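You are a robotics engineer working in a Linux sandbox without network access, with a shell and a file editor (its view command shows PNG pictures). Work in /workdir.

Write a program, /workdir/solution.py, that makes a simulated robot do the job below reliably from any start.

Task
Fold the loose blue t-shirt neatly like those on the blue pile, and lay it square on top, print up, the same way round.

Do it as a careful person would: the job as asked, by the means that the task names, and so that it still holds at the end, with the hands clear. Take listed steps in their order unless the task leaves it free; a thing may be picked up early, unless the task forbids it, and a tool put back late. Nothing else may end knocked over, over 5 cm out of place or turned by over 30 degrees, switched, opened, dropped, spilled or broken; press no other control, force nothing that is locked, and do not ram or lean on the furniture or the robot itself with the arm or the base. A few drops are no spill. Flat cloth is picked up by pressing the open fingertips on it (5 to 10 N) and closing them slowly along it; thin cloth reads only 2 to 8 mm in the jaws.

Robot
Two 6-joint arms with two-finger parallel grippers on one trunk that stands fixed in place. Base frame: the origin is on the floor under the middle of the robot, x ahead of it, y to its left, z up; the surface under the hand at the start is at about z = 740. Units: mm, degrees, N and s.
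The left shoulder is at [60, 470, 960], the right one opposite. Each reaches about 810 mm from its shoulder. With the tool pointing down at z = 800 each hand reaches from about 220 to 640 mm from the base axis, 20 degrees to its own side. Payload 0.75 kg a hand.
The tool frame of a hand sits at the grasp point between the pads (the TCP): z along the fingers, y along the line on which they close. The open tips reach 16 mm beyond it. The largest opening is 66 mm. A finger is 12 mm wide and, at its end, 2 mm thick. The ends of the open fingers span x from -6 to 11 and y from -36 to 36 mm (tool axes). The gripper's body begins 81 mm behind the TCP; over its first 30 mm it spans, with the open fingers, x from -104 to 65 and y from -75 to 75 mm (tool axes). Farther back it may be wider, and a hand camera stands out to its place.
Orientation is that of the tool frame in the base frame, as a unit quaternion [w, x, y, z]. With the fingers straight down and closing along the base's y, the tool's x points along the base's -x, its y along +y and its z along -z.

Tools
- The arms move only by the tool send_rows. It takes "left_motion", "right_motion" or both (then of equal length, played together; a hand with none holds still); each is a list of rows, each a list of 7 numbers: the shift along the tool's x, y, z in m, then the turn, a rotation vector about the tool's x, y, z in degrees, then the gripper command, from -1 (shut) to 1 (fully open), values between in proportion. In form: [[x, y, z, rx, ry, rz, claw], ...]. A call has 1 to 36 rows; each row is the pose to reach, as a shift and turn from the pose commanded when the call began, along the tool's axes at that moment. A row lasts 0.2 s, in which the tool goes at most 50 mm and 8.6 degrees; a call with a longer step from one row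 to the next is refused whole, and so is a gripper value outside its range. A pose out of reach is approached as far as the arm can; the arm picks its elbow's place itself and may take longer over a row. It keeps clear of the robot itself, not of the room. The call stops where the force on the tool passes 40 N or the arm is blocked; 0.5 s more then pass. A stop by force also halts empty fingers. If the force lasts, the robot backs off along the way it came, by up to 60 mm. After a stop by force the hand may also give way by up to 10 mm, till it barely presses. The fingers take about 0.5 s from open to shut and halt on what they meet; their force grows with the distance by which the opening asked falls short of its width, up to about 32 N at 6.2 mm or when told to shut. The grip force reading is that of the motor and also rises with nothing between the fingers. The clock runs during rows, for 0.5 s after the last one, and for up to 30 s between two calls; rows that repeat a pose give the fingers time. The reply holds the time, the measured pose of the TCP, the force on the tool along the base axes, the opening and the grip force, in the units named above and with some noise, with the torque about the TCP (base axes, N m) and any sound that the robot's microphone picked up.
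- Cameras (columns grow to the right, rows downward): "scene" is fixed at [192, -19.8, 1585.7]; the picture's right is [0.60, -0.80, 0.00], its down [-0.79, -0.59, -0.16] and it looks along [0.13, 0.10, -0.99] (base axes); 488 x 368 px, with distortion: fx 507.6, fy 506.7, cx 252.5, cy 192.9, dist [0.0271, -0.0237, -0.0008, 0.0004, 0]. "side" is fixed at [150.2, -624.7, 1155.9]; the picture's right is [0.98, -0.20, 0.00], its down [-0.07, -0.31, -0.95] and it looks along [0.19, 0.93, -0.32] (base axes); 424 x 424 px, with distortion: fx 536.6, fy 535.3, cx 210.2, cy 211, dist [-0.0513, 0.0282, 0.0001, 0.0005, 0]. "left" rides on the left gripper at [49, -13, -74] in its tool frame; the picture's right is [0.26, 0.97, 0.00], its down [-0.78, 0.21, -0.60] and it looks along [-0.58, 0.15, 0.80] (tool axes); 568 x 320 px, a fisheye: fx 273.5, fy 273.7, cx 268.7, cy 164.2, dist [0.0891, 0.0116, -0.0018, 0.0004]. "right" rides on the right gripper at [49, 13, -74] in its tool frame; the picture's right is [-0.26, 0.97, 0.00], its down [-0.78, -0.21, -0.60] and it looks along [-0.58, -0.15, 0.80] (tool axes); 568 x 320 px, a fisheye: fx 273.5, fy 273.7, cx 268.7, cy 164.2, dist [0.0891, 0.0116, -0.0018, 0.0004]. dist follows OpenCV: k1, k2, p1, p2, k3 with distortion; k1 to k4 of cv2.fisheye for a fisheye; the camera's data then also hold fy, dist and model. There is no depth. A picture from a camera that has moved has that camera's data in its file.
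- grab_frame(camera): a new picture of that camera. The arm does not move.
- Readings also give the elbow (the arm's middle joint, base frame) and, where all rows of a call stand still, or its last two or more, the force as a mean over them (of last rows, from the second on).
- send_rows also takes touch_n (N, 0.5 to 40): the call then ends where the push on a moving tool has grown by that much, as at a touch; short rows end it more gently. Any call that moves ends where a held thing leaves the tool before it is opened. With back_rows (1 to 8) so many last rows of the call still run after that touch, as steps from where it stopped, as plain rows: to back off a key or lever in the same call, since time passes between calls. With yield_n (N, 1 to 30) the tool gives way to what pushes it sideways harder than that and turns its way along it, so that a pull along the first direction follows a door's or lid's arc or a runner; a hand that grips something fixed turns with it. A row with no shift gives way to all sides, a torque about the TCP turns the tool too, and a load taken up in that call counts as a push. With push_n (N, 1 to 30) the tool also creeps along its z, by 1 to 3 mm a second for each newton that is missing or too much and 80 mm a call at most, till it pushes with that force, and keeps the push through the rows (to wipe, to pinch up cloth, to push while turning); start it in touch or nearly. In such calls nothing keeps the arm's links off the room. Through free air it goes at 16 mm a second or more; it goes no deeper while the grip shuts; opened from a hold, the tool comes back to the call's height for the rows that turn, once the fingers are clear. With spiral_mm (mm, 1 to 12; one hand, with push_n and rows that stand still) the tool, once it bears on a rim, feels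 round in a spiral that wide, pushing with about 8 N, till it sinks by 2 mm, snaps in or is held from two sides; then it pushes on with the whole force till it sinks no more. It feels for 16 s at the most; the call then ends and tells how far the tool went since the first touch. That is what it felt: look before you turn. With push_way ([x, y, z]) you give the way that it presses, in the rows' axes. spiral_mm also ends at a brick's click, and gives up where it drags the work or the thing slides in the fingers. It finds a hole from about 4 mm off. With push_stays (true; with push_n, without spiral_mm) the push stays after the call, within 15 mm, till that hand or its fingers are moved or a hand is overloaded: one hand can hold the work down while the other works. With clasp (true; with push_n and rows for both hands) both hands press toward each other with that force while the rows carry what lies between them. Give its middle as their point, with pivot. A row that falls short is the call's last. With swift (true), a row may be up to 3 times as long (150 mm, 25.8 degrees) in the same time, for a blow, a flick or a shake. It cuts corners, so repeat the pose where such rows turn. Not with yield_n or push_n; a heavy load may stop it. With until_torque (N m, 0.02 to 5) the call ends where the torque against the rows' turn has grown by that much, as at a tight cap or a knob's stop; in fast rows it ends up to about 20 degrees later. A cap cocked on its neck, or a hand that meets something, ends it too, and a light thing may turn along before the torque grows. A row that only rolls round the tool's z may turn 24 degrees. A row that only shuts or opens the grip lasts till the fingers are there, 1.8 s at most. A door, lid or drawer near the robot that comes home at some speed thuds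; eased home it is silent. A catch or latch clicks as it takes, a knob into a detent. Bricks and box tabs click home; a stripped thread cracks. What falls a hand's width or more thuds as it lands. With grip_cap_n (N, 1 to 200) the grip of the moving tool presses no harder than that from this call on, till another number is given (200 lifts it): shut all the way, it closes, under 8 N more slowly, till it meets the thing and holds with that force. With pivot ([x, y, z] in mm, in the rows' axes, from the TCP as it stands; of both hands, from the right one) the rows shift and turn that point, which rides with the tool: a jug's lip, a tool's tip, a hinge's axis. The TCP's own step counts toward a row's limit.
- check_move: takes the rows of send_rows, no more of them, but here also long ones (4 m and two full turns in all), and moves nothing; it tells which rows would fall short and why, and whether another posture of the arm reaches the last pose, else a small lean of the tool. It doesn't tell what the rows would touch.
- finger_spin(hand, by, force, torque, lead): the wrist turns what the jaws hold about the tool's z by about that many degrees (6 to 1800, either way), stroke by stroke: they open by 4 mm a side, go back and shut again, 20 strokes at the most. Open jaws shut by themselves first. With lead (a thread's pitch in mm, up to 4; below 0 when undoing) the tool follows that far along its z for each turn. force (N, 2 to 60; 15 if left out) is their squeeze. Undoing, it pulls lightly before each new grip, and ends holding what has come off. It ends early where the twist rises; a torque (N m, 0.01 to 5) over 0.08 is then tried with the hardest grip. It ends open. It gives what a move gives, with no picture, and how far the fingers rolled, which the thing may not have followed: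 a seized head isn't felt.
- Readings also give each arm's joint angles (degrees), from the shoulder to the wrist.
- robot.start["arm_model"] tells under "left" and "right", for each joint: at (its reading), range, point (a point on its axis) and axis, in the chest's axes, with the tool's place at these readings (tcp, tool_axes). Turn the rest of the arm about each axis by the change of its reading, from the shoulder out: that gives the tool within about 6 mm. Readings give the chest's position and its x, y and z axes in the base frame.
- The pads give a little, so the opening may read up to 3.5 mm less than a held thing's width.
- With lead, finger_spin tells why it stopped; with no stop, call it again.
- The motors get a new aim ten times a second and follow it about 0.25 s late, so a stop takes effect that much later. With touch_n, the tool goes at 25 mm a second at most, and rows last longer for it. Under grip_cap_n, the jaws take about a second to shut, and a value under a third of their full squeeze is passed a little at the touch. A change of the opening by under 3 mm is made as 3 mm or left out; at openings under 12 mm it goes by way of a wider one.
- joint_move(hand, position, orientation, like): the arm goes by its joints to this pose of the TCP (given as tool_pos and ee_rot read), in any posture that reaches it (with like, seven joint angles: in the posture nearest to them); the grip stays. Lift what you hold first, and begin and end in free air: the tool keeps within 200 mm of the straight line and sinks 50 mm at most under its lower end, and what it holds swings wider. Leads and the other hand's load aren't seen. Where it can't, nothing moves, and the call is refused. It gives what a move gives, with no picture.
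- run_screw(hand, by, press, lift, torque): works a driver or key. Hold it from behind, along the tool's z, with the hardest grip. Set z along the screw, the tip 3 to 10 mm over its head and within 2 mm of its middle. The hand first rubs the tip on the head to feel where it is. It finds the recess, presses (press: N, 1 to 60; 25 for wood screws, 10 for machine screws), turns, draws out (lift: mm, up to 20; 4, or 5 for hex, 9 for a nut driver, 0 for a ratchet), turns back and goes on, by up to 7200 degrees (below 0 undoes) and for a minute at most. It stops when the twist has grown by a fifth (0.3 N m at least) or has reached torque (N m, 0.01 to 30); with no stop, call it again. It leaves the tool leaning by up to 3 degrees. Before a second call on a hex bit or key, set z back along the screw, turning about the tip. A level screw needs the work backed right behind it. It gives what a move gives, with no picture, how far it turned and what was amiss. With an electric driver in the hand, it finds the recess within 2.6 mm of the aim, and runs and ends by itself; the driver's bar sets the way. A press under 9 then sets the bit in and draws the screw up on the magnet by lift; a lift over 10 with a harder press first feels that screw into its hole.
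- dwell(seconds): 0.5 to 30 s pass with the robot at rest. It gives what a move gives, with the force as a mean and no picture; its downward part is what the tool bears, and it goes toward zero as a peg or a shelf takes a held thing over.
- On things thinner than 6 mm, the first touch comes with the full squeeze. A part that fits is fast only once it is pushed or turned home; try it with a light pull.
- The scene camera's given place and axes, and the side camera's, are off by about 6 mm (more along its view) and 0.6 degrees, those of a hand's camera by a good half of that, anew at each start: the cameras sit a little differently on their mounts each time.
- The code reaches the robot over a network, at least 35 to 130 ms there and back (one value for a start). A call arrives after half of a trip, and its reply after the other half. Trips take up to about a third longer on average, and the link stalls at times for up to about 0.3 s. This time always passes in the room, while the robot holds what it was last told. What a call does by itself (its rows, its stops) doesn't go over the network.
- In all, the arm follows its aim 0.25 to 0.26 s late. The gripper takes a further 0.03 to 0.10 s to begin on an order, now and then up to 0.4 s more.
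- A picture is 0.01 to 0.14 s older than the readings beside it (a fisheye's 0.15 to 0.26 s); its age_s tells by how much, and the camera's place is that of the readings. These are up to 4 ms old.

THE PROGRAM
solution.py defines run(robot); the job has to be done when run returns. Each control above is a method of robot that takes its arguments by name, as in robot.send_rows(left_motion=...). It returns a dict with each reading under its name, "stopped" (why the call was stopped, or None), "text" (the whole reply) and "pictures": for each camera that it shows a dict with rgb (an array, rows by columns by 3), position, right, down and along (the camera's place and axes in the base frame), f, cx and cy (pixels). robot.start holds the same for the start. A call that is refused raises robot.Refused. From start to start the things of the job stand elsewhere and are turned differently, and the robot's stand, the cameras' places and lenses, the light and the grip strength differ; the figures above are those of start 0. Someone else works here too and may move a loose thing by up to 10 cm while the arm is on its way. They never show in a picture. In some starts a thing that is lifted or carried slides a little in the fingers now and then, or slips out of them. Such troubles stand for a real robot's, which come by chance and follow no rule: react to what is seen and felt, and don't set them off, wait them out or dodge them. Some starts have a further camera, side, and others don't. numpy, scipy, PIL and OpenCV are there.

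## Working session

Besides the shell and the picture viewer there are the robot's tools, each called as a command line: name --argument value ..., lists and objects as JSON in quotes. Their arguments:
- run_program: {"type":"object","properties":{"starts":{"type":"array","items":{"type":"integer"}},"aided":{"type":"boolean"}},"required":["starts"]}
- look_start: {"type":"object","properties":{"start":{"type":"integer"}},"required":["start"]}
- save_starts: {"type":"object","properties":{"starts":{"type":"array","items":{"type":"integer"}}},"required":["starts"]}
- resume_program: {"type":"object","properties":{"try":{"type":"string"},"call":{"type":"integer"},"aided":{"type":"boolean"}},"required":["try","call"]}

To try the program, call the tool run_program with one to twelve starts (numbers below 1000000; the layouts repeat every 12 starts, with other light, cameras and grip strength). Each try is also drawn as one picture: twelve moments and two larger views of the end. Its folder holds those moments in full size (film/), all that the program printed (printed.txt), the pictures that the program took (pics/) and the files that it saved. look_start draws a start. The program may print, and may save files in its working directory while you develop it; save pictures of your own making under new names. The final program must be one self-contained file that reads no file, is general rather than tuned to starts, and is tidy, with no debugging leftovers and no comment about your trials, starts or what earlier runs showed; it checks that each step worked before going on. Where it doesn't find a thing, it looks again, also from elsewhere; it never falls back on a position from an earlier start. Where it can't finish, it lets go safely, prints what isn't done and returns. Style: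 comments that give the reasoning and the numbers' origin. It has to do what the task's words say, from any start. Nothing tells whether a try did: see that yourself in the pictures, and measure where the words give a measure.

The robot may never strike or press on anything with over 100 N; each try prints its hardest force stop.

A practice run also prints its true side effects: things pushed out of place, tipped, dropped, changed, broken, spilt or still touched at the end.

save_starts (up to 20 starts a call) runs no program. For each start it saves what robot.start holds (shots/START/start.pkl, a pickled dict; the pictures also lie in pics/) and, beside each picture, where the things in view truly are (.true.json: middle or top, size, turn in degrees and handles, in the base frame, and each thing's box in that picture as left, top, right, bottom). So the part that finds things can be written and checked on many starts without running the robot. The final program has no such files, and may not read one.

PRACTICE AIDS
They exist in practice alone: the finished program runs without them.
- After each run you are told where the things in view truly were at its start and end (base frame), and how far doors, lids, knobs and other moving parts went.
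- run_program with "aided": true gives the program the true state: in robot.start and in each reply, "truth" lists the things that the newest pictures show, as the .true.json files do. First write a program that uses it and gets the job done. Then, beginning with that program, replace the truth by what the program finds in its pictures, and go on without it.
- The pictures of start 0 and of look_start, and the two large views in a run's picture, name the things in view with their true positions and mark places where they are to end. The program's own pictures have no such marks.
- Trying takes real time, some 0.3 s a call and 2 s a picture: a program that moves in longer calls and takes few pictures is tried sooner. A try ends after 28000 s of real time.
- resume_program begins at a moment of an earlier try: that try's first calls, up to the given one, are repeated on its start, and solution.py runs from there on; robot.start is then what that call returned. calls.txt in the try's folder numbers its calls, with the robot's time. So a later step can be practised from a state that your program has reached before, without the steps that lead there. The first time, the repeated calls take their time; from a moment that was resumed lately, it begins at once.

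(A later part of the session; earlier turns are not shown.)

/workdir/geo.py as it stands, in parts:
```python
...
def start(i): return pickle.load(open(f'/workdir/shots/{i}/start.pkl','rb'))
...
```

View /workdir/m.png

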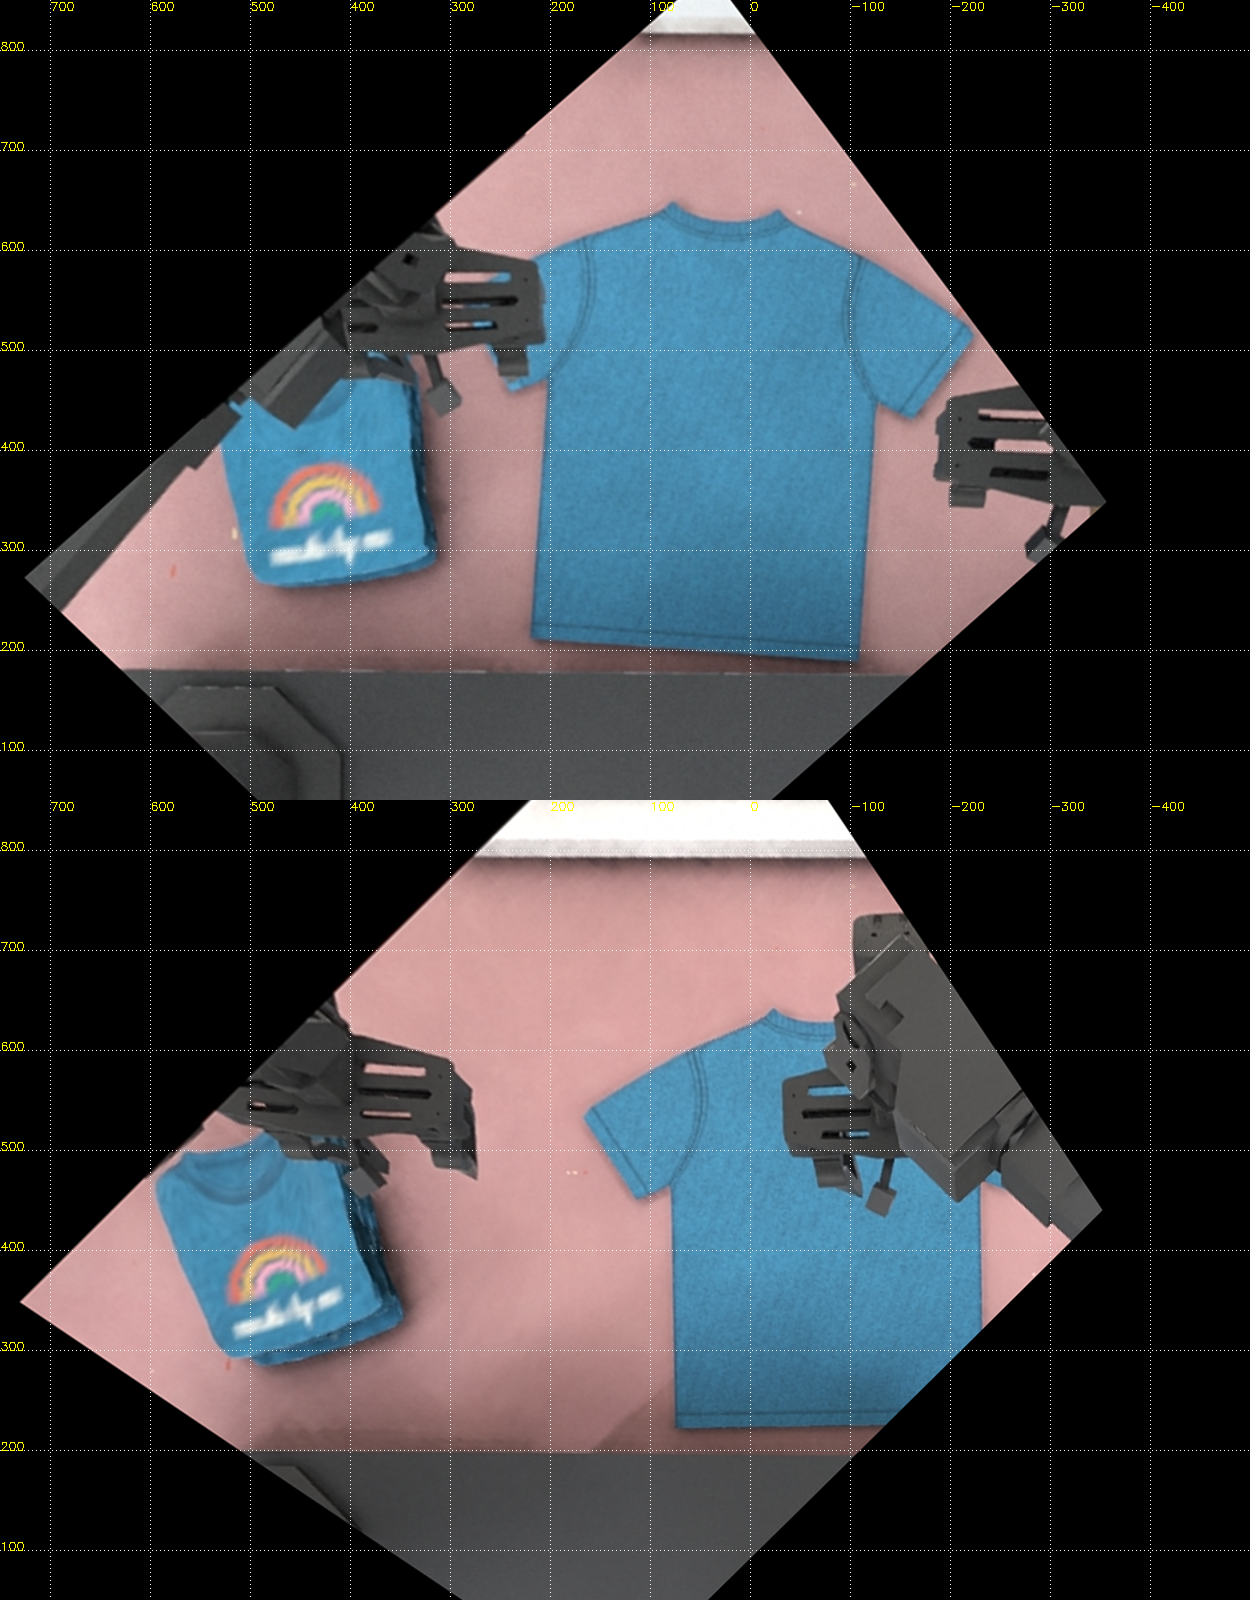

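look_start --start 6

```text
time_s: 0.0
left_tool_pos: [392.7, 209.6, 984.6]
left_ee_rot: [-0.007, 0.001, 1.0, 0.004]
left_contact_force: [0.8, -0.2, -0.2]
left_torque: [0.01, -0.04, 0.01]
left_gripper_width: 65.9
left_grasp_force: 0.0
left_joint angles: [38.0, 14.0, 0.0, 86.0, 0.1, 80.9, 37.8]
left_elbow: [162.9, 390.2, 1236.9]
right_tool_pos: [387.1, -152.9, 972.0]
right_ee_rot: [-0.005, -0.003, 1.0, -0.005]
right_contact_force: [-0.9, 0.3, -0.3]
right_torque: [-0.02, -0.01, 0.01]
right_gripper_width: 65.9
right_grasp_force: 0.1
right_joint angles: [44.1, 20.8, 0.0, 78.3, 0.0, 81.7, 43.8]
right_elbow: [175.9, -357.1, 1218.9]
chest position: [0.1, 0.0, 960.0]
chest axes: [[1.0, 0.0, 0.0], [0.0, 1.0, 0.0], [0.0, 0.0, 1.0]]
pictures: runs/002_start6/pics/000_scene.png, runs/002_start6/pics/000_right.png, runs/002_start6/pics/000_left.png, runs/002_start6/pics/000_side.png
```

```bash
cd /workdir; python3 -c "
import cv2,numpy as np
ims=[cv2.imread(f'runs/002_start6/pics/000_{c}.png') for c in ['scene','side','left','right']]
C=np.zeros((760,1140,3),np.uint8)
for im,(r,c) in zip(ims,[(0,0),(0,570),(430,0),(430,570)]): C[r:r+im.shape[0],c:c+im.shape[1]]=im
cv2.imwrite('m.png',cv2.resize(C,None,fx=1.4,fy=1.4))
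"
```

```text
(no output)
```

View /workdir/m.png

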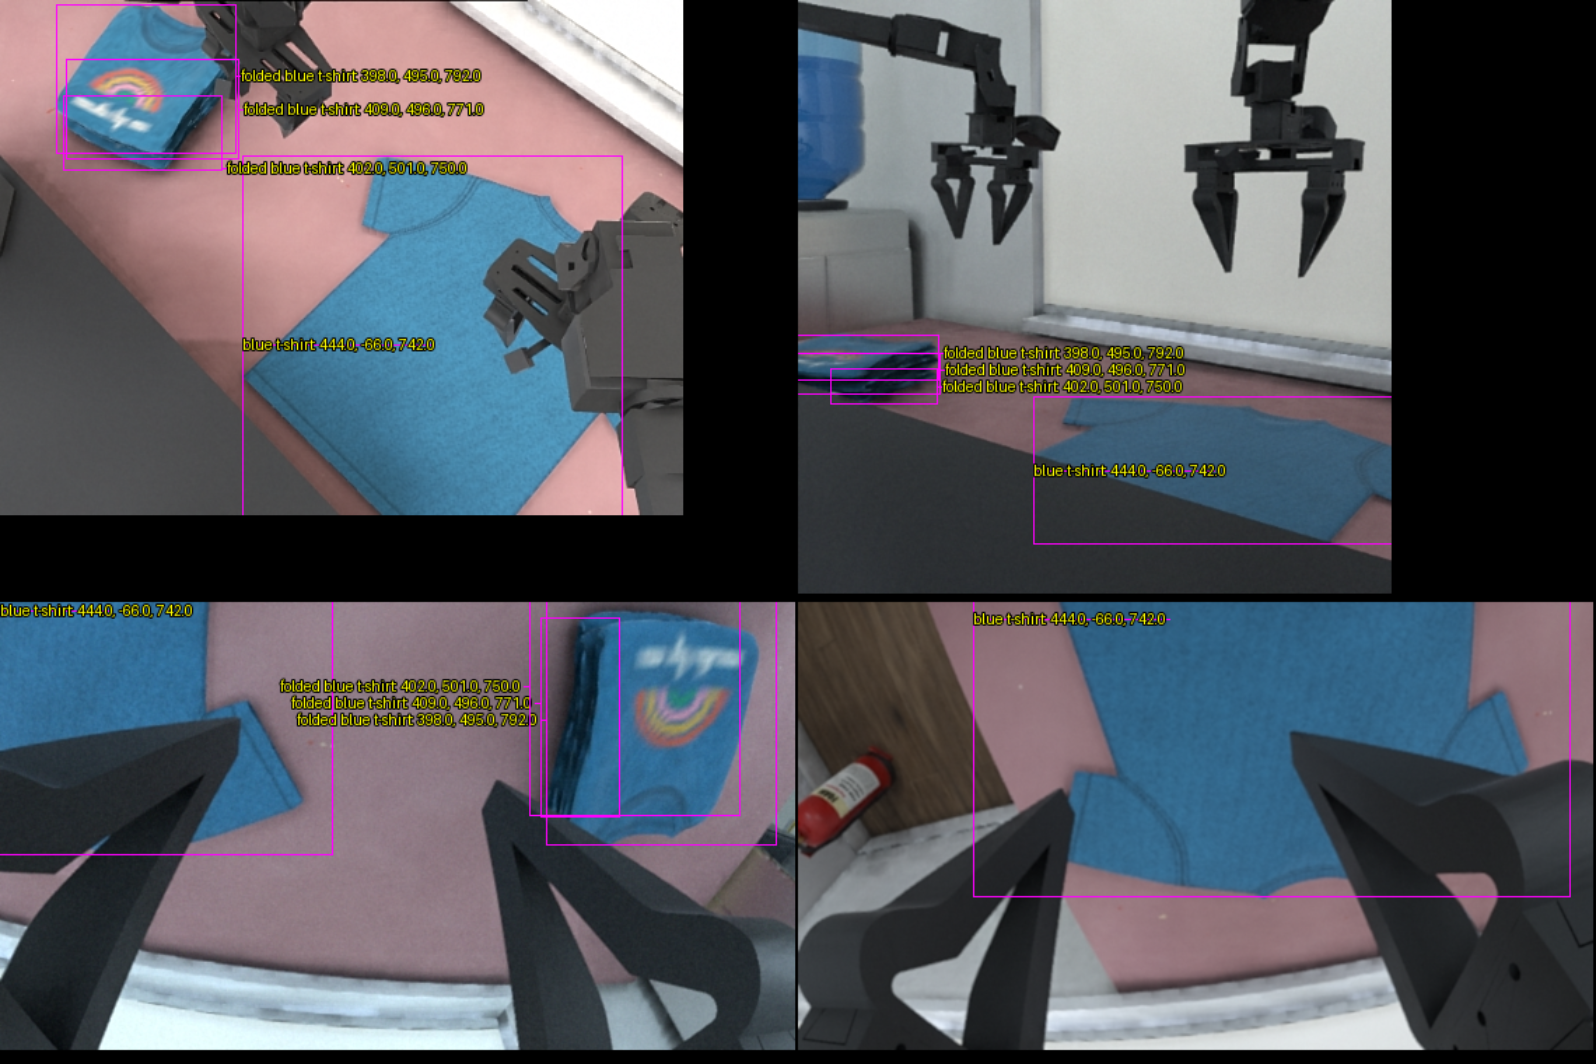

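```bash
mkdir -p /workdir/dev; cd /workdir; cat > dev/lib0.py <<'E'
import numpy as np, cv2
from scipy.spatial.transform import Rotation as Rot, Slerp
H=('left','right')
def ori(az,tilt,roll=0):
    return Rot.from_euler('ZYZ',[az,180-tilt,roll],degrees=True)
def quat(q): return Rot.from_quat([q[1],q[2],q[3],q[0]])
class Bot:
    def __init__(s,robot):
        s.r=robot; s.last=robot.start
        s.p={h:np.array(s.last[h+'_tool_pos'],float) for h in H}
        s.R={h:quat(s.last[h+'_ee_rot']) for h in H}
        s.g={h:1.0 for h in H}
    def pos(s,h): return np.array(s.last[h+'_tool_pos'],float)
    def show(s,tag):
        l=s.last
        print(tag,'t',l['time_s'],l['stopped'])
        for h in H:
            print('   ',h,'cmd',s.p[h].round(1),'err',(s.pos(h)-s.p[h]).round(1),'rot',(quat(l[h+'_ee_rot'])*s.R[h].inv()).as_rotvec(degrees=True).round(1),'F',l[h+'_contact_force'],'w',l[h+'_gripper_width'],l[h+'_grasp_force'])
    def play(s,paths,**kw):
        n=max(len(v) for v in paths.values())
        paths={h:list(v)+[v[-1]]*(n-len(v)) for h,v in paths.items()}
        for i in range(0,n,36):
            a={}
            for h,v in paths.items():
                Ri=s.R[h].inv()
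                a[h+'_motion']=[[*map(float,Ri.apply(p-s.p[h])/1000),*map(float,(Ri*R).as_rotvec(degrees=True)),float(g)] for p,R,g in v[i:i+36]]
            s.last=s.r.send_rows(**a,**kw)
            for h,v in paths.items(): s.p[h],s.R[h],s.g[h]=v[i:i+36][-1]
            if s.last['stopped']:
                print('STOP',s.last['stopped'])
                for h in paths: s.p[h]=s.pos(h)
                break
        return s.last
    def go(s,step=40,n=None,hold=0,kw={},**t):
        T={}
        for h,v in t.items():
            p,R,g=(list(v)+[None,None])[:3]
            T[h]=(s.p[h] if p is None else np.array(p,float),s.R[h] if R is None else R,s.g[h] if g is None else g)
        n=n or int(max(1,*[np.ceil(max(np.linalg.norm(p-s.p[h])/step,np.degrees((R*s.R[h].inv()).magnitude())/8)) for h,(p,R,g) in T.items()]))
        P={}
        for h,(p,R,g) in T.items():
            w=(R*s.R[h].inv()).as_rotvec()
            P[h]=[(s.p[h]+(p-s.p[h])*u,Rot.from_rotvec(w*u)*s.R[h],s.g[h]+(g-s.g[h])*u) for u in np.arange(1,n+1)/n]
            P[h]+=[P[h][-1]]*hold
        return s.play(P,**kw)
    def snap(s,*c):
        return [s.r.grab_frame(camera=k) for k in c]
E
cat > dev/e1.py <<'E'
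def run(robot):
    import time
    b=Bot(robot)
    t=[x for x in robot.start['truth'] if x['name']=='blue t-shirt'][0]
    c=np.array(t['own_corners']);hem=(c[0]+c[1])/2;u=np.array(t['neck'])-hem;u/=np.linalg.norm(u);v=np.array([-u[1],u[0],0])
    W=lambda a,l,z:np.array([*(hem+u*a+v*l)[:2],z])
    RL=ori(-80,25);RR=ori(30,35)
    b.go(left=(W(25,-150,800),RL,0.2),right=(W(345,-215,800),RR,0.2),hold=2);b.show('above');print(b.last['text']);print(b.last.keys())
    b.snap('scene','side','left','right')
    b.go(left=(W(25,-150,765),),right=(W(345,-215,765),),hold=2,step=10);b.show('near')
    b.go(left=(None,),right=(None,),n=8,kw=dict(push_n=6));b.show('press');print(b.last['text'])
    b.snap('scene','side','left','right')
    b.go(left=(None,None,-1),right=(None,None,-1),n=10,hold=2,kw=dict(push_n=6));b.show('pinch');print(b.last['text'])
    b.snap('scene','side','left','right')
    b.go(left=(b.p['left']+[0,15,40],),right=(b.p['right']+[0,30,80],),hold=2,step=15);b.show('lift')
    b.snap('scene','side','left','right')
    b.go(left=(W(25,-90,825),),right=(W(345,-90,870),),hold=2,step=15);b.show('mid')
    b.snap('scene','side','left','right')
    b.go(left=(W(25,-30,775),),right=(W(345,30,790),ori(45,45)),hold=2,step=15);b.show('over')
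    b.snap('scene','side','left','right')
    b.go(left=(None,None,0.2),right=(None,None,0.2),n=3,hold=2);b.show('open')
    b.go(left=(b.p['left']+[0,0,80],),right=(b.p['right']+[0,0,80],))
    b.go(left=([250,350,1000],ori(-30,0)),right=([250,-400,1000],ori(30,0)));b.show('away')
    b.snap('scene','side','left','right')
    print(b.last.get('truth'))
E
cat dev/lib0.py dev/e1.py > solution.py
```

```text
(no output)
```

run_program --starts '[7]' --aided true

```text
start 7: the program ran to its end; ended at 26 s after 38 calls; force stops 0; side effects: none; picture: runs/003_start7/film.png
truly, at the start (base frame, mm): blue t-shirt middle [430.0, 40.0, 742.0], its own corners (two of the hem, then the upper outer ends) [[189.0, -111.0, 742.0], [210.0, 221.0, 742.0], [561.0, 285.0, 743.0], [528.0, -219.0, 743.0]], the middle of its top edge [633.0, 28.0, 742.0], 100% lying open; folded blue t-shirt middle [377.0, 409.0, 792.0], turned -80.0 degrees; folded blue t-shirt middle [389.0, 415.0, 771.0], turned -79.0 degrees; folded blue t-shirt middle [382.0, 419.0, 750.0], turned -82.0 degrees
truly, at the end (base frame, mm): blue t-shirt middle [432.0, 40.0, 742.0], its own corners (two of the hem, then the upper outer ends) [[192.0, -114.0, 742.0], [209.0, 219.0, 742.0], [561.0, 285.0, 742.0], [537.0, -214.0, 742.0]], the middle of its top edge [633.0, 29.0, 742.0], 100% lying open; folded blue t-shirt middle [377.0, 409.0, 792.0], turned -80.0 degrees; folded blue t-shirt middle [389.0, 415.0, 771.0], turned -79.0 degrees; folded blue t-shirt middle [382.0, 419.0, 750.0], turned -82.0 degrees
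2, 758.7]
right_ee_rot: [0.296, -0.246, 0.919, 0.083]
right_contact_force: [-8.4, -6.2, 10.3]
right_mean force: [-8.29, -5.2, 7.01]
right_torque: [-0.22, 0.21, -0.01]
right_gripper_width: 0.0
right_grasp_force: 25.6
right_joint angles: [31.8, 44.4, 0.0, 90.5, -4.2, 9.4, 5.8]
right_elbow: [275.0, -336.9, 1132.8]
left joints allow a turn about the tool's z of: [0.0, -10.0]
right joints allow a turn about the tool's z of: [170.0, -180.0]
chest position: [-0.1, -0.0, 959.9]
chest axes: [[1.0, 0.0, 0.0002], [0.0, 1.0, 0.0], [-0.0002, 0.0, 1.0]]
lift t 13.2 None
    left cmd [215.1 -81.3 805. ] err [ 11.5  -4.9 -14.6] rot [2.1 0.5 2.9] F [3.6, -13.8, -6.7] w 0.0 26.2
    right cmd [ 530.5 -151.   845. ] err [ 18.6  10.  -32.2] rot [-0.6  1.5 -0. ] F [0.2, 0.2, -7.2] w 0.0 25.3
mid t 15.9 None
    left cmd [218.9 -36.4 825. ] err [  9.8  -5.1 -11.8] rot [2.4 0.5 2.9] F [5.0, -12.8, -4.9] w 0.0 25.8
    right cmd [538.2 -56.3 870. ] err [ 22.9  13.3 -14.8] rot [0.4 0.1 0. ] F [-12.0, -12.3, 0.4] w 0.0 25.7
over t 18.5 None
    left cmd [222.6  23.5 775. ] err [  5.9 -10.8  -2. ] rot [2.  0.6 2.8] F [2.7, -10.2, -6.4] w 0.0 26.3
    right cmd [545.7  63.5 790. ] err [22.9 -9.6 -2. ] rot [-1.3  1.6 -3. ] F [-16.4, -18.5, 4.4] w 0.0 25.7
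open t 21.4 None
    left cmd [222.6  23.5 775. ] err [  6.2 -10.   -2.6] rot [1.9 0.6 2.8] F [3.7, -8.7, -7.1] w 40.0 0.0
    right cmd [545.7  63.5 790. ] err [23.3 -9.6 -2.8] rot [-1.1  1.5 -3.2] F [10.9, 12.4, -2.0] w 40.0 0.1
away t 25.9 None
    left cmd [ 250.  350. 1000.] err [ -8.8 -14.2   5. ] rot [0.6 1.  3. ] F [0.4, -0.9, -4.4] w 40.0 0.1
    right cmd [ 250. -400. 1000.] err [ 8.1 11.5 15.6] rot [ 0.1  1.1 -2.8] F [6.1, 2.7, 2.4] w 40.0 0.1
[{'name': 'blue t-shirt', 'centre': [432.0, 40.0, 742.0], 'corners': [[537.0, -214.0, 742.0], [561.0, 285.0, 742.0], [209.0, 219.0, 742.0], [192.0, -114.0, 742.0]], 'top_z': 747.0, 'own_corners': [[192.0, -114.0, 742.0], [209.0, 219.0, 742.0], [561.0, 285.0, 742.0], [537.0, -214.0, 742.0]], 'lies_open': 1.0, 'neck': [633.0, 29.0, 742.0]}, {'name': 'folded blue t-shirt', 'centre': [377.0, 409.0, 792.0], 'size': [189.0, 229.0, 21.0], 'yaw': -80.0, 'tilt': 0, 'foot_top_z': [782.0, 802.0]}, {'name': 'folded blue t-shirt', 'centre': [389.0, 415.0, 771.0], 'size': [189.0, 229.0, 21.0], 'yaw': -79.0, 'tilt': 0, 'foot_top_z': [758.0, 783.0]}, {'name': 'folded blue t-shirt', 'centre': [382.0, 419.0, 750.0], 'size': [189.0, 229.0, 21.0], 'yaw': -82.0, 'tilt': 0, 'foot_top_z': [738.0, 762.0]}]
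```

```bash
ls -R /workdir/runs | head -80
```

```text
/workdir/runs:
002_start6
003_start7

/workdir/runs/002_start6:
pics

/workdir/runs/002_start6/pics:
000_left.json
000_left.png
000_right.json
000_right.png
000_scene.json
000_scene.png
000_side.json
000_side.png

/workdir/runs/003_start7:
calls.txt
film
film.png
pics
printed.txt
solution.py

/workdir/runs/003_start7/film:
00_0s.png
01_3s.png
02_6s.png
03_6s.png
04_11s.png
05_13s.png
06_16s.png
07_19s.png
08_26s.png
09_26s.png
10_26s.png
11_26s.png

/workdir/runs/003_start7/pics:
000_left.json
000_left.png
000_right.json
000_right.png
000_scene.json
000_scene.png
000_side.json
000_side.png
002_scene.json
002_scene.png
003_side.json
003_side.png
004_left.json
004_left.png
005_right.json
005_right.png
008_scene.json
008_scene.png
009_side.json
009_side.png
010_left.json
010_left.png
011_right.json
011_right.png
013_scene.json
013_scene.png
014_side.json
014_side.png
015_left.json
015_left.png
016_right.json
016_right.png
018_scene.json
018_scene.png
019_side.json
019_side.png
020_left.json
020_left.png
021_right.json
021_right.png
```

```bash
cd /workdir; cat runs/003_start7/printed.txt | grep -v chest | head -90; head -20 runs/003_start7/calls.txt
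cat > mont.py <<'E'
import sys,glob,cv2,numpy as np,os
# usage: mont.py run cams cols scale [from to]
r=glob.glob(f'/workdir/runs/{sys.argv[1]}*')[0];cams=sys.argv[2].split(',');cols=int(sys.argv[3]);sc=float(sys.argv[4])
lo=int(sys.argv[5]) if len(sys.argv)>5 else 0;hi=int(sys.argv[6]) if len(sys.argv)>6 else 9999
fs=[f for f in sorted(glob.glob(r+'/pics/*.png')) if os.path.basename(f)[:-4].split('_')[1] in cams and lo<=int(os.path.basename(f).split('_')[0])<=hi]
ims=[cv2.resize(cv2.imread(f),None,fx=sc,fy=sc,interpolation=cv2.INTER_AREA if sc<1 else cv2.INTER_CUBIC) for f in fs]
h=max(i.shape[0] for i in ims);w=max(i.shape[1] for i in ims)
C=np.zeros((h*((len(ims)+cols-1)//cols),w*cols,3),np.uint8)
for k,(f,im) in enumerate(zip(fs,ims)):
    cv2.putText(im,os.path.basename(f)[:-4],(3,14),0,0.45,(0,255,255),1)
    C[k//cols*h:k//cols*h+im.shape[0],k%cols*w:k%cols*w+im.shape[1]]=im
cv2.imwrite('/workdir/m.png',C);print(len(fs),C.shape)
E
python3 mont.py 003 scene,side,left,right 4 0.8 2 31
```

```text
above t 2.8 None
    left cmd [215.1 -96.3 800. ] err [10.  14.7  7.1] rot [1.8 0.2 3.1] F [-3.4, 10.7, 2.8] w 40.0 0.1
    right cmd [ 530.5 -181.   800. ] err [-3.4 -3.1  0.6] rot [-0.1  0.7  0.1] F [-7.0, -4.5, 3.7] w 40.0 0.0
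time_s: 2.8
left_tool_pos: [225.1, -81.6, 807.1]
left_ee_rot: [0.158, 0.609, 0.767, -0.124]
left_contact_force: [-3.4, 10.7, 2.8]
left_torque: [0.26, 0.05, -0.03]
left_gripper_width: 40.0
left_grasp_force: 0.1
left_joint angles: [72.8, 41.0, 0.0, 80.6, 2.6, 35.4, -5.9]
left_elbow: [131.2, 239.0, 1147.9]
left hand out of reach, approached as far as the arm can: row 11 (row 11: the arm would meet the robot's body; short by 15.0 mm and 3.0 degrees)
right_tool_pos: [527.1, -184.1, 800.6]
right_ee_rot: [0.285, -0.247, 0.923, 0.079]
right_contact_force: [-7.0, -4.5, 3.7]
right_torque: [-0.16, 0.14, 0.06]
right_gripper_width: 40.0
right_grasp_force: 0.0
right_joint angles: [31.7, 34.5, 0.0, 99.4, -3.4, 11.8, 4.9]
right_elbow: [246.1, -355.0, 1174.0]
left joints allow a turn about the tool's z of: [170.0, -180.0]
right joints allow a turn about the tool's z of: [170.0, -180.0]
near t 3.8 None
    left cmd [215.1 -96.3 765. ] err [10.4 13.4 39.6] rot [1.5 0.1 3.2] F [-1.5, 7.6, 3.3] w 40.0 0.1
    right cmd [ 530.5 -181.   765. ] err [-2.6 -2.4 26.9] rot [ 0.1  0.6 -0.1] F [-7.2, -4.7, 4.2] w 40.0 0.0
press t 6.0 None
    left cmd [215.1 -96.3 765. ] err [12.6  5.2 16.2] rot [1.5 0.3 3.4] F [-4.3, 10.8, 2.9] w 40.0 0.2
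    right cmd [ 530.5 -181.   765. ] err [ 6.8  3.8 11. ] rot [ 0.1  0.6 -0. ] F [-8.0, -6.1, 5.1] w 40.0 0.0
time_s: 6.0
left_tool_pos: [227.7, -91.1, 781.2]
left_ee_rot: [0.16, 0.607, 0.768, -0.126]
left_contact_force: [-4.3, 10.8, 2.9]
left_mean force: [-3.12, 9.84, 3.28]
left_torque: [0.27, 0.04, -0.04]
left_gripper_width: 40.0
left_grasp_force: 0.2
left_joint angles: [72.8, 45.3, 0.0, 77.9, 2.9, 33.4, -6.1]
left_elbow: [135.0, 226.1, 1129.1]
right_tool_pos: [537.3, -177.2, 776.0]
right_ee_rot: [0.286, -0.246, 0.923, 0.08]
right_contact_force: [-8.0, -6.1, 5.1]
right_mean force: [-7.8, -5.05, 4.45]
right_torque: [-0.13, 0.27, 0.02]
right_gripper_width: 40.0
right_grasp_force: 0.0
right_joint angles: [31.8, 39.3, 0.0, 96.1, -4.0, 10.1, 5.5]
right_elbow: [261.0, -346.2, 1154.0]
left joints allow a turn about the tool's z of: [30.0, 0.0]
right joints allow a turn about the tool's z of: [170.0, -180.0]
pinch t 10.8 None
    left cmd [215.1 -96.3 765. ] err [15.8 -6.9  5.8] rot [0.3 0.2 2.7] F [-2.1, 6.2, 10.5] w 0.0 25.6
    right cmd [ 530.5 -181.   765. ] err [25.2 15.8 -6.3] rot [ 0.8 -0.5  0.1] F [-8.4, -6.2, 10.3] w 0.0 25.6
time_s: 10.8
left_tool_pos: [230.9, -103.2, 770.8]
left_ee_rot: [0.166, 0.61, 0.763, -0.134]
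left_contact_force: [-2.1, 6.2, 10.5]
left_mean force: [-2.61, 10.52, 8.06]
left_torque: [0.04, 0.55, -0.36]
left_gripper_width: 0.0
left_grasp_force: 25.6
left_joint angles: [72.7, 48.2, 0.0, 74.6, 3.7, 32.7, -7.3]
left_elbow: [137.9, 217.8, 1114.9]
right_tool_pos: [555.7, -165.2, 758.7]
right_ee_rot: [0.296, -0.246, 0.919, 0.083]
right_contact_force: [-8.4, -6.2, 10.3]
right_mean force: [-8.29, -5.2, 7.01]
right_torque: [-0.22, 0.21, -0.01]
right_gripper_width: 0.0
right_grasp_force: 25.6
right_joint angles: [31.8, 44.4, 0.0, 90.5, -4.2, 9.4, 5.8]
right_elbow: [275.0, -336.9, 1132.8]
left joints allow a turn about the tool's z of: [0.0, -10.0]
right joints allow a turn about the tool's z of: [170.0, -180.0]
lift t 13.2 None
    left cmd [215.1 -81.3 805. ] err [ 11.5  -4.9 -14.6] rot [2.1 0.5 2.9] F [3.6, -13.8, -6.7] w 0.0 26.2
    right cmd [ 530.5 -151.   845. ] err [ 18.6  10.  -32.2] rot [-0.6  1.5 -0. ] F [0.2, 0.2, -7.2] w 0.0 25.3
mid t 15.9 None
    left cmd [218.9 -36.4 825. ] err [  9.8  -5.1 -11.8] rot [2.4 0.5 2.9] F [5.0, -12.8, -4.9] w 0.0 25.8
    right cmd [538.2 -56.3 870. ] err [ 22.9  13.3 -14.8] rot [0.4 0.1 0. ] F [-12.0, -12.3, 0.4] w 0.0 25.7
over t 18.5 None
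    left cmd [222.6  23.5 775. ] err [  5.9 -10.8  -2. ] rot [2.  0.6 2.8] F [2.7, -10.2, -6.4] w 0.0 26.3
    right cmd [545.7  63.5 790. ] err [22.9 -9.6 -2. ] rot [-1.3  1.6 -3. ] F [-16.4, -18.5, 4.4] w 0.0 25.7
open t 21.4 None
    left cmd [222.6  23.5 775. ] err [  6.2 -10.   -2.6] rot [1.9 0.6 2.8] F [3.7, -8.7, -7.1] w 40.0 0.0
    right cmd [545.7  63.5 790. ] err [23.3 -9.6 -2.8] rot [-1.1  1.5 -3.2] F [10.9, 12.4, -2.0] w 40.0 0.1
away t 25.9 None
    left cmd [ 250.  350. 1000.] err [ -8.8 -14.2   5. ] rot [0.6 1.  3. ] F [0.4, -0.9, -4.4] w 40.0 0.1
    right cmd [ 250. -400. 1000.] err [ 8.1 11.5 15.6] rot [ 0.1  1.1 -2.8] F [6.1, 2.7, 2.4] w 40.0 0.1
[{'name': 'blue t-shirt', 'centre': [432.0, 40.0, 742.0], 'corners': [[537.0, -214.0, 742.0], [561.0, 285.0, 742.0], [209.0, 219.0, 742.0], [192.0, -114.0, 742.0]], 'top_z': 747.0, 'own_corners': [[192.0, -114.0, 742.0], [209.0, 219.0, 742.0], [561.0, 285.0, 742.0], [537.0, -214.0, 742.0]], 'lies_open': 1.0, 'neck': [633.0, 29.0, 742.0]}, {'name': 'folded blue t-shirt', 'centre': [377.0, 409.0, 792.0], 'size': [189.0, 229.0, 21.0], 'yaw': -80.0, 'tilt': 0, 'foot_top_z': [782.0, 802.0]}, {'name': 'folded blue t-shirt', 'centre': [389.0, 415.0, 771.0], 'size': [189.0, 229.0, 21.0], 'yaw': -79.0, 'tilt': 0, 'foot_top_z': [758.0, 783.0]}, {'name': 'folded blue t-shirt', 'centre': [382.0, 419.0, 750.0], 'size': [189.0, 229.0, 21.0], 'yaw': -82.0, 'tilt': 0, 'foot_top_z': [738.0, 762.0]}]
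1 2.8 s send_rows
2 2.9 s grab_frame
3 2.9 s grab_frame
4 3.0 s grab_frame
5 3.0 s grab_frame
6 3.8 s send_rows
7 6.0 s send_rows
8 6.0 s grab_frame
9 6.1 s grab_frame
10 6.2 s grab_frame
11 6.2 s grab_frame
12 10.8 s send_rows
13 10.9 s grab_frame
14 10.9 s grab_frame
15 11.0 s grab_frame
16 11.1 s grab_frame
17 13.2 s send_rows
18 13.3 s grab_frame
19 13.4 s grab_frame
20 13.4 s grab_frame
24 (2034, 1816, 3)
```

View /workdir/m.png

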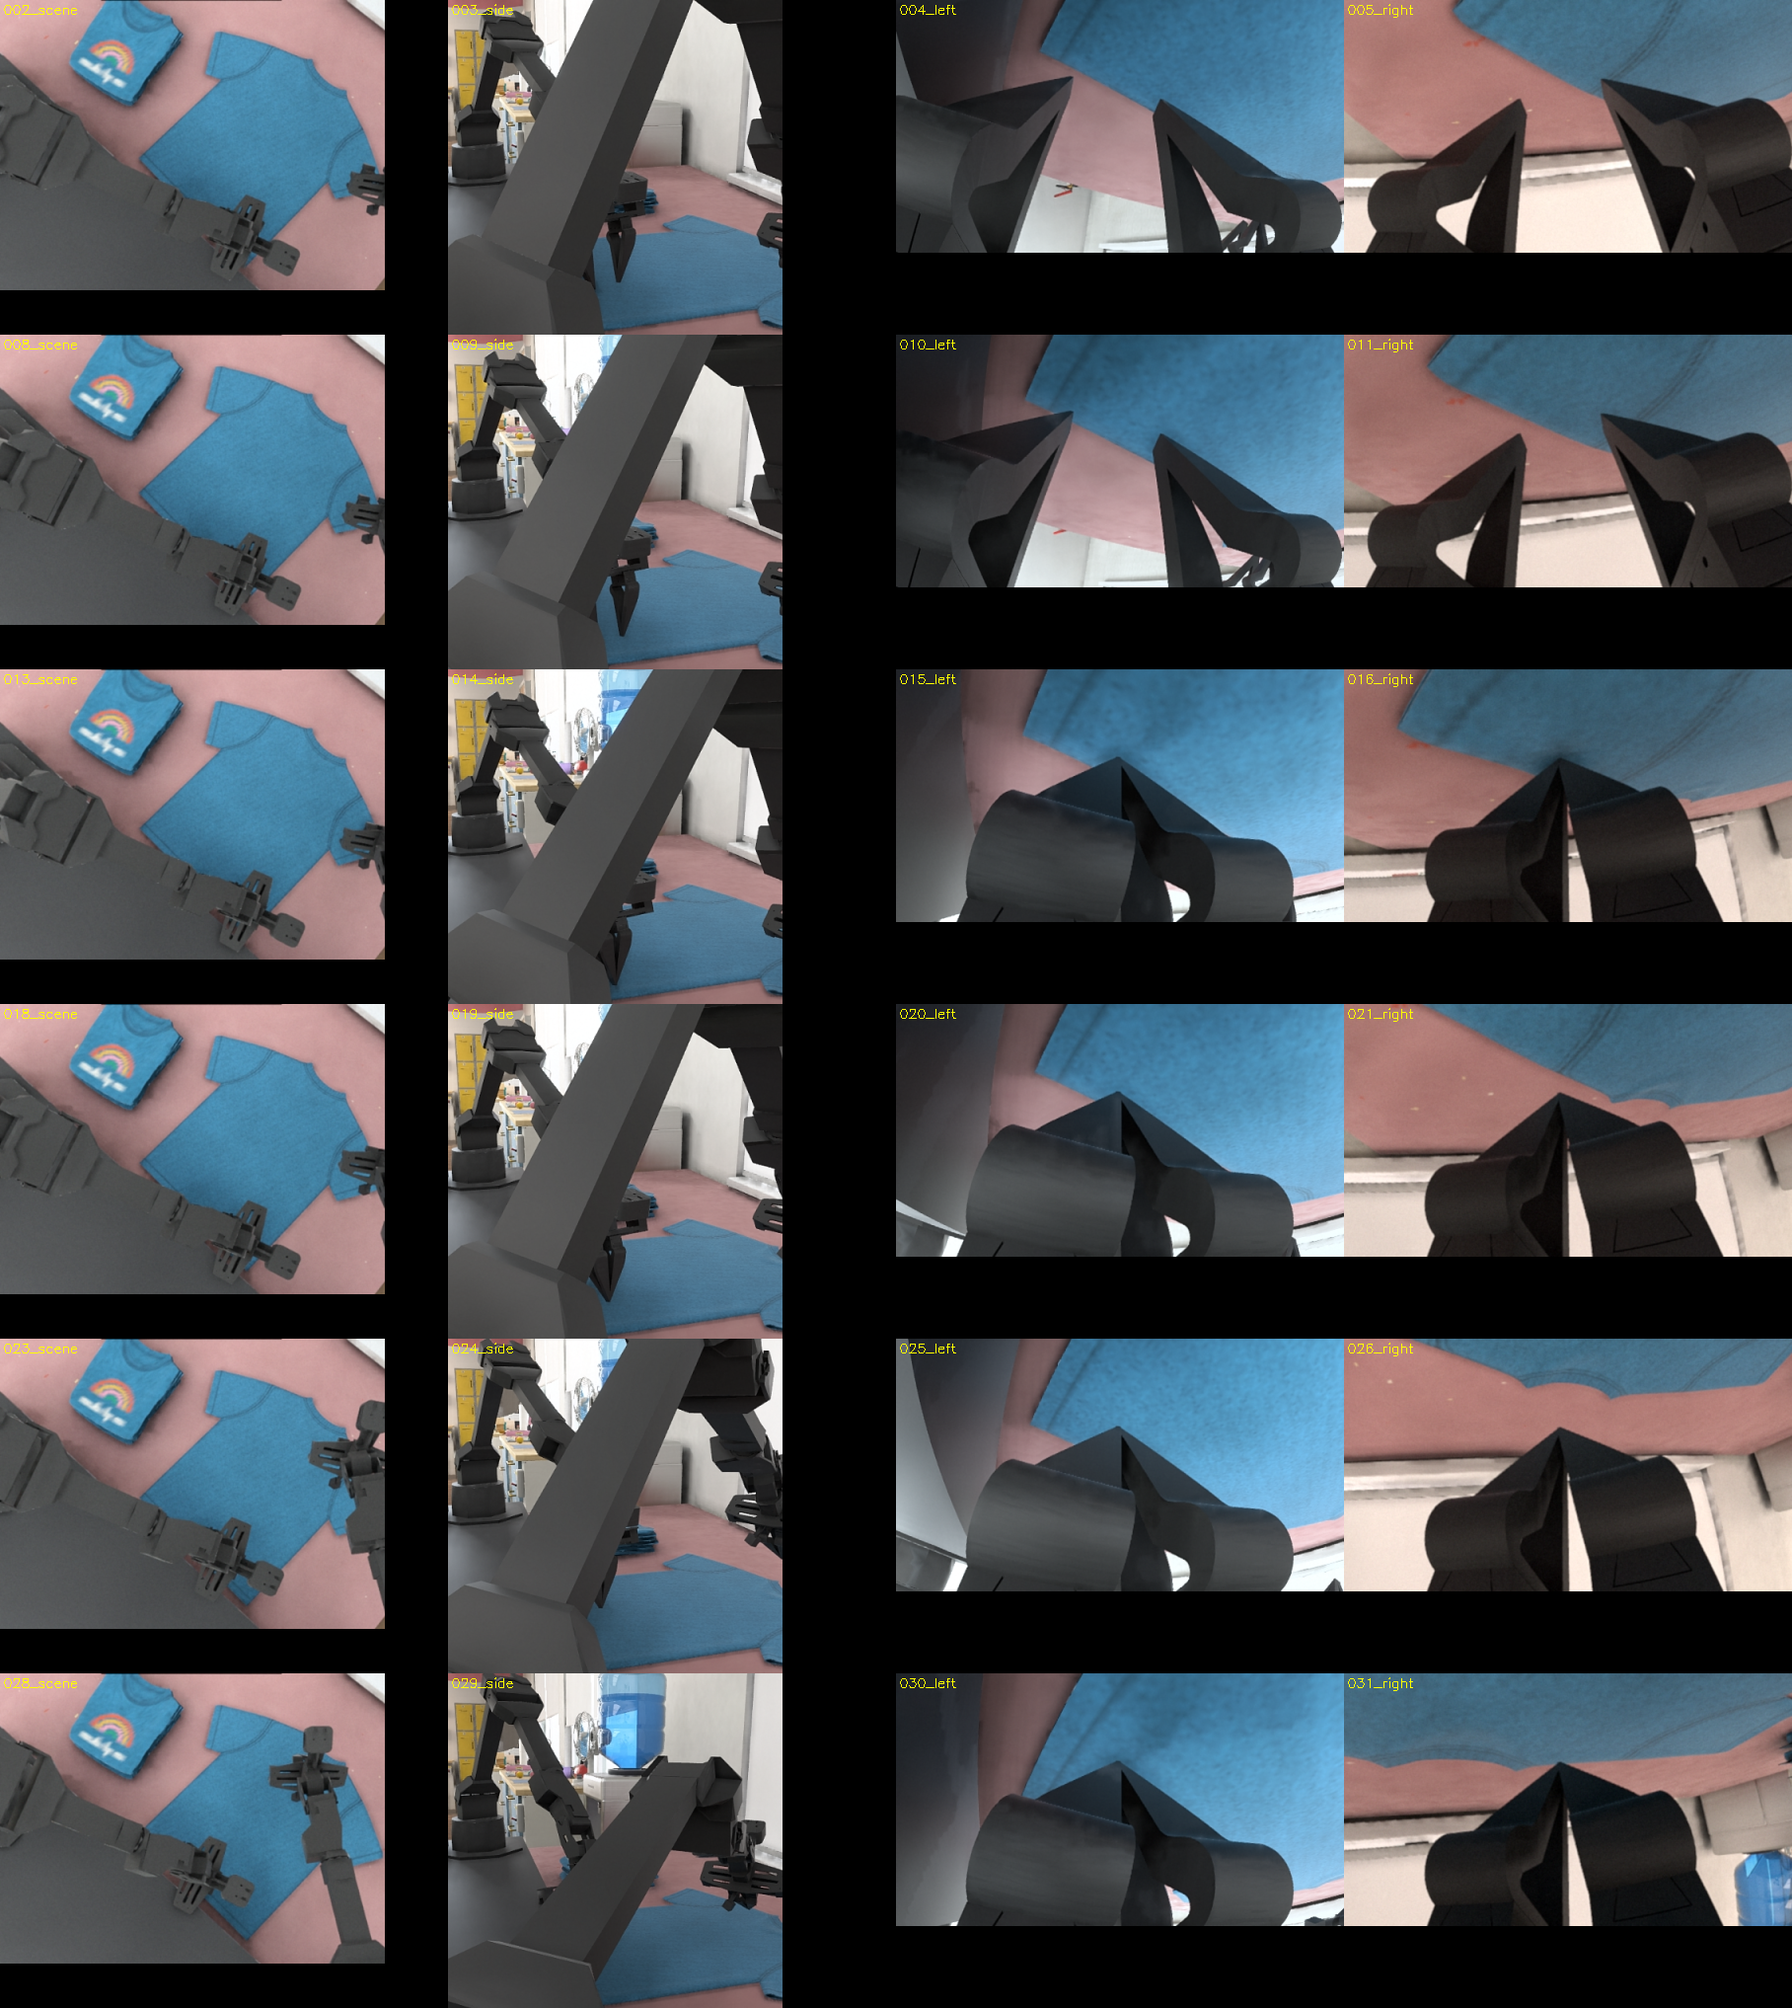

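View /workdir/runs/003_start7/film.png

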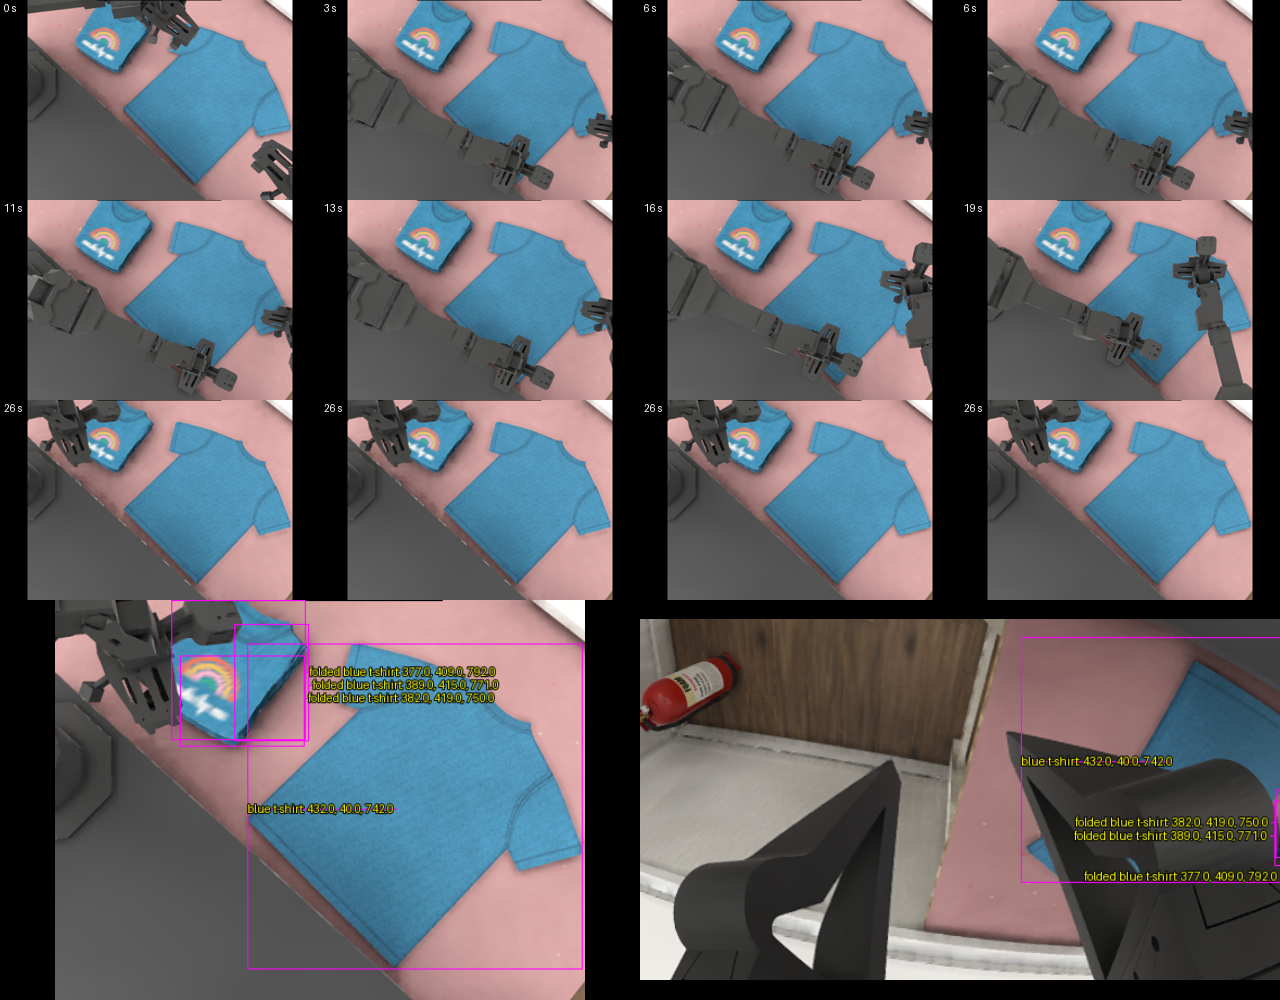

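```bash
cd /workdir; which gcc g++ cc; cat > dev/e2.py <<'E'
def run(robot):
    import pickle
    b=Bot(robot)
    rng=np.random.default_rng(1)
    log=[]
    def rec(tag):
        log.append(dict(tag=tag,cmd={h:(b.p[h].copy(),b.R[h].as_matrix()) for h in H},rep={k:v for k,v in b.last.items() if k!='pictures'}))
    rec('start')
    for k in range(7):
        T={}
        for h,sg in (('left',1),('right',-1)):
            az=rng.uniform(-50,-10)*sg;r=rng.uniform(380,620);tilt=max(0,(r-450)/5)
            T[h]=(np.array([60+r*np.cos(np.radians(az)),470*sg+r*np.sin(np.radians(az)),rng.uniform(870,920)]),ori(az,tilt,rng.uniform(-40,40)))
            T[h][0][1]=sg*max(sg*T[h][0][1],120)
        b.go(**T);rec('big')
        if k<2:
            for j in range(2): b.last=robot.dwell(seconds=0.5);rec('dwell')
        if k<5: b.snap('left','right')
        ax=[np.array([0,0,1.]),np.array([0,1.,0]),np.array([1.,0,0])][k%3]
        for d in ([-10,-10,-10,-10,10,10,10,10,10] if k<3 else [-30,30]):
            b.go(left=(b.p['left']+ax*d,),right=(b.p['right']+ax*d*np.array([1,-1,1]),));rec('small')
    pickle.dump(log,open('log.pkl','wb'))
E
cat dev/lib0.py dev/e2.py > solution.py
```

```text
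which: no gcc in (/usr/local/sbin:/usr/local/bin:/usr/sbin:/usr/bin:/sbin:/bin)
which: no g++ in (/usr/local/sbin:/usr/local/bin:/usr/sbin:/usr/bin:/sbin:/bin)
which: no cc in (/usr/local/sbin:/usr/local/bin:/usr/sbin:/usr/bin:/sbin:/bin)
```

run_program --starts '[7,3,20]' --aided true

```text
start 7: the program ran to its end; ended at 49 s after 56 calls; force stops 0; side effects: none; picture: runs/004_start7/film.png
truly, at the start (base frame, mm): blue t-shirt middle [430.0, 40.0, 742.0], its own corners (two of the hem, then the upper outer ends) [[189.0, -111.0, 742.0], [210.0, 221.0, 742.0], [561.0, 285.0, 743.0], [528.0, -219.0, 743.0]], the middle of its top edge [633.0, 28.0, 742.0], 100% lying open; folded blue t-shirt middle [377.0, 409.0, 792.0], turned -80.0 degrees; folded blue t-shirt middle [389.0, 415.0, 771.0], turned -79.0 degrees; folded blue t-shirt middle [382.0, 419.0, 750.0], turned -82.0 degrees
truly, at the end (base frame, mm): blue t-shirt middle [430.0, 40.0, 742.0], its own corners (two of the hem, then the upper outer ends) [[189.0, -111.0, 742.0], [210.0, 221.0, 742.0], [561.0, 285.0, 743.0], [528.0, -219.0, 743.0]], the middle of its top edge [633.0, 28.0, 742.0], 100% lying open; folded blue t-shirt middle [377.0, 409.0, 792.0], turned -80.0 degrees; folded blue t-shirt middle [389.0, 415.0, 771.0], turned -79.0 degrees; folded blue t-shirt middle [382.0, 419.0, 750.0], turned -82.0 degrees

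start 3: the program ran to its end; ended at 50 s after 56 calls; force stops 0; side effects: none; picture: runs/004_start3/film.png
truly, at the start (base frame, mm): blue t-shirt middle [438.0, 28.0, 742.0], its own corners (two of the hem, then the upper outer ends) [[197.0, -123.0, 742.0], [218.0, 209.0, 742.0], [569.0, 273.0, 743.0], [537.0, -231.0, 743.0]], the middle of its top edge [641.0, 16.0, 742.0], 100% lying open; folded blue t-shirt middle [375.0, 505.0, 792.0], turned -114.0 degrees
truly, at the end (base frame, mm): blue t-shirt middle [438.0, 28.0, 742.0], its own corners (two of the hem, then the upper outer ends) [[197.0, -123.0, 742.0], [218.0, 209.0, 742.0], [569.0, 273.0, 743.0], [537.0, -231.0, 743.0]], the middle of its top edge [641.0, 16.0, 742.0], 100% lying open; folded blue t-shirt middle [375.0, 505.0, 792.0], turned -114.0 degrees; folded blue t-shirt middle [382.0, 501.0, 771.0], turned -113.0 degrees; folded blue t-shirt middle [378.0, 510.0, 750.0], turned -116.0 degrees

start 20: the program ran to its end; ended at 51 s after 56 calls; force stops 0; side effects: none; picture: runs/004_start20/film.png
truly, at the start (base frame, mm): blue t-shirt middle [428.0, -39.0, 742.0], its own corners (two of the hem, then the upper outer ends) [[205.0, -217.0, 742.0], [188.0, 115.0, 742.0], [530.0, 219.0, 743.0], [556.0, -285.0, 743.0]], the middle of its top edge [631.0, -28.0, 742.0], 100% lying open; folded blue t-shirt middle [408.0, 385.0, 792.0], turned -69.0 degrees; folded blue t-shirt middle [419.0, 384.0, 771.0], turned -67.0 degrees; folded blue t-shirt middle [412.0, 388.0, 750.0], turned -70.0 degrees
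truly, at the end (base frame, mm): blue t-shirt middle [428.0, -39.0, 742.0], its own corners (two of the hem, then the upper outer ends) [[205.0, -217.0, 742.0], [188.0, 115.0, 742.0], [530.0, 219.0, 743.0], [556.0, -285.0, 743.0]], the middle of its top edge [631.0, -28.0, 742.0], 100% lying open; folded blue t-shirt middle [408.0, 385.0, 792.0], turned -69.0 degrees; folded blue t-shirt middle [419.0, 384.0, 771.0], turned -67.0 degrees; folded blue t-shirt middle [412.0, 388.0, 750.0], turned -70.0 degrees
```

```bash
ls /workdir/runs/*
```

```text
/workdir/runs/002_start6:
pics

/workdir/runs/003_start7:
calls.txt
film
film.png
pics
printed.txt
solution.py

/workdir/runs/004_start20:
calls.txt
film
film.png
log.pkl
pics
printed.txt
solution.py

/workdir/runs/004_start3:
calls.txt
film
film.png
log.pkl
pics
printed.txt
solution.py

/workdir/runs/004_start7:
calls.txt
film
film.png
log.pkl
pics
printed.txt
solution.py
```

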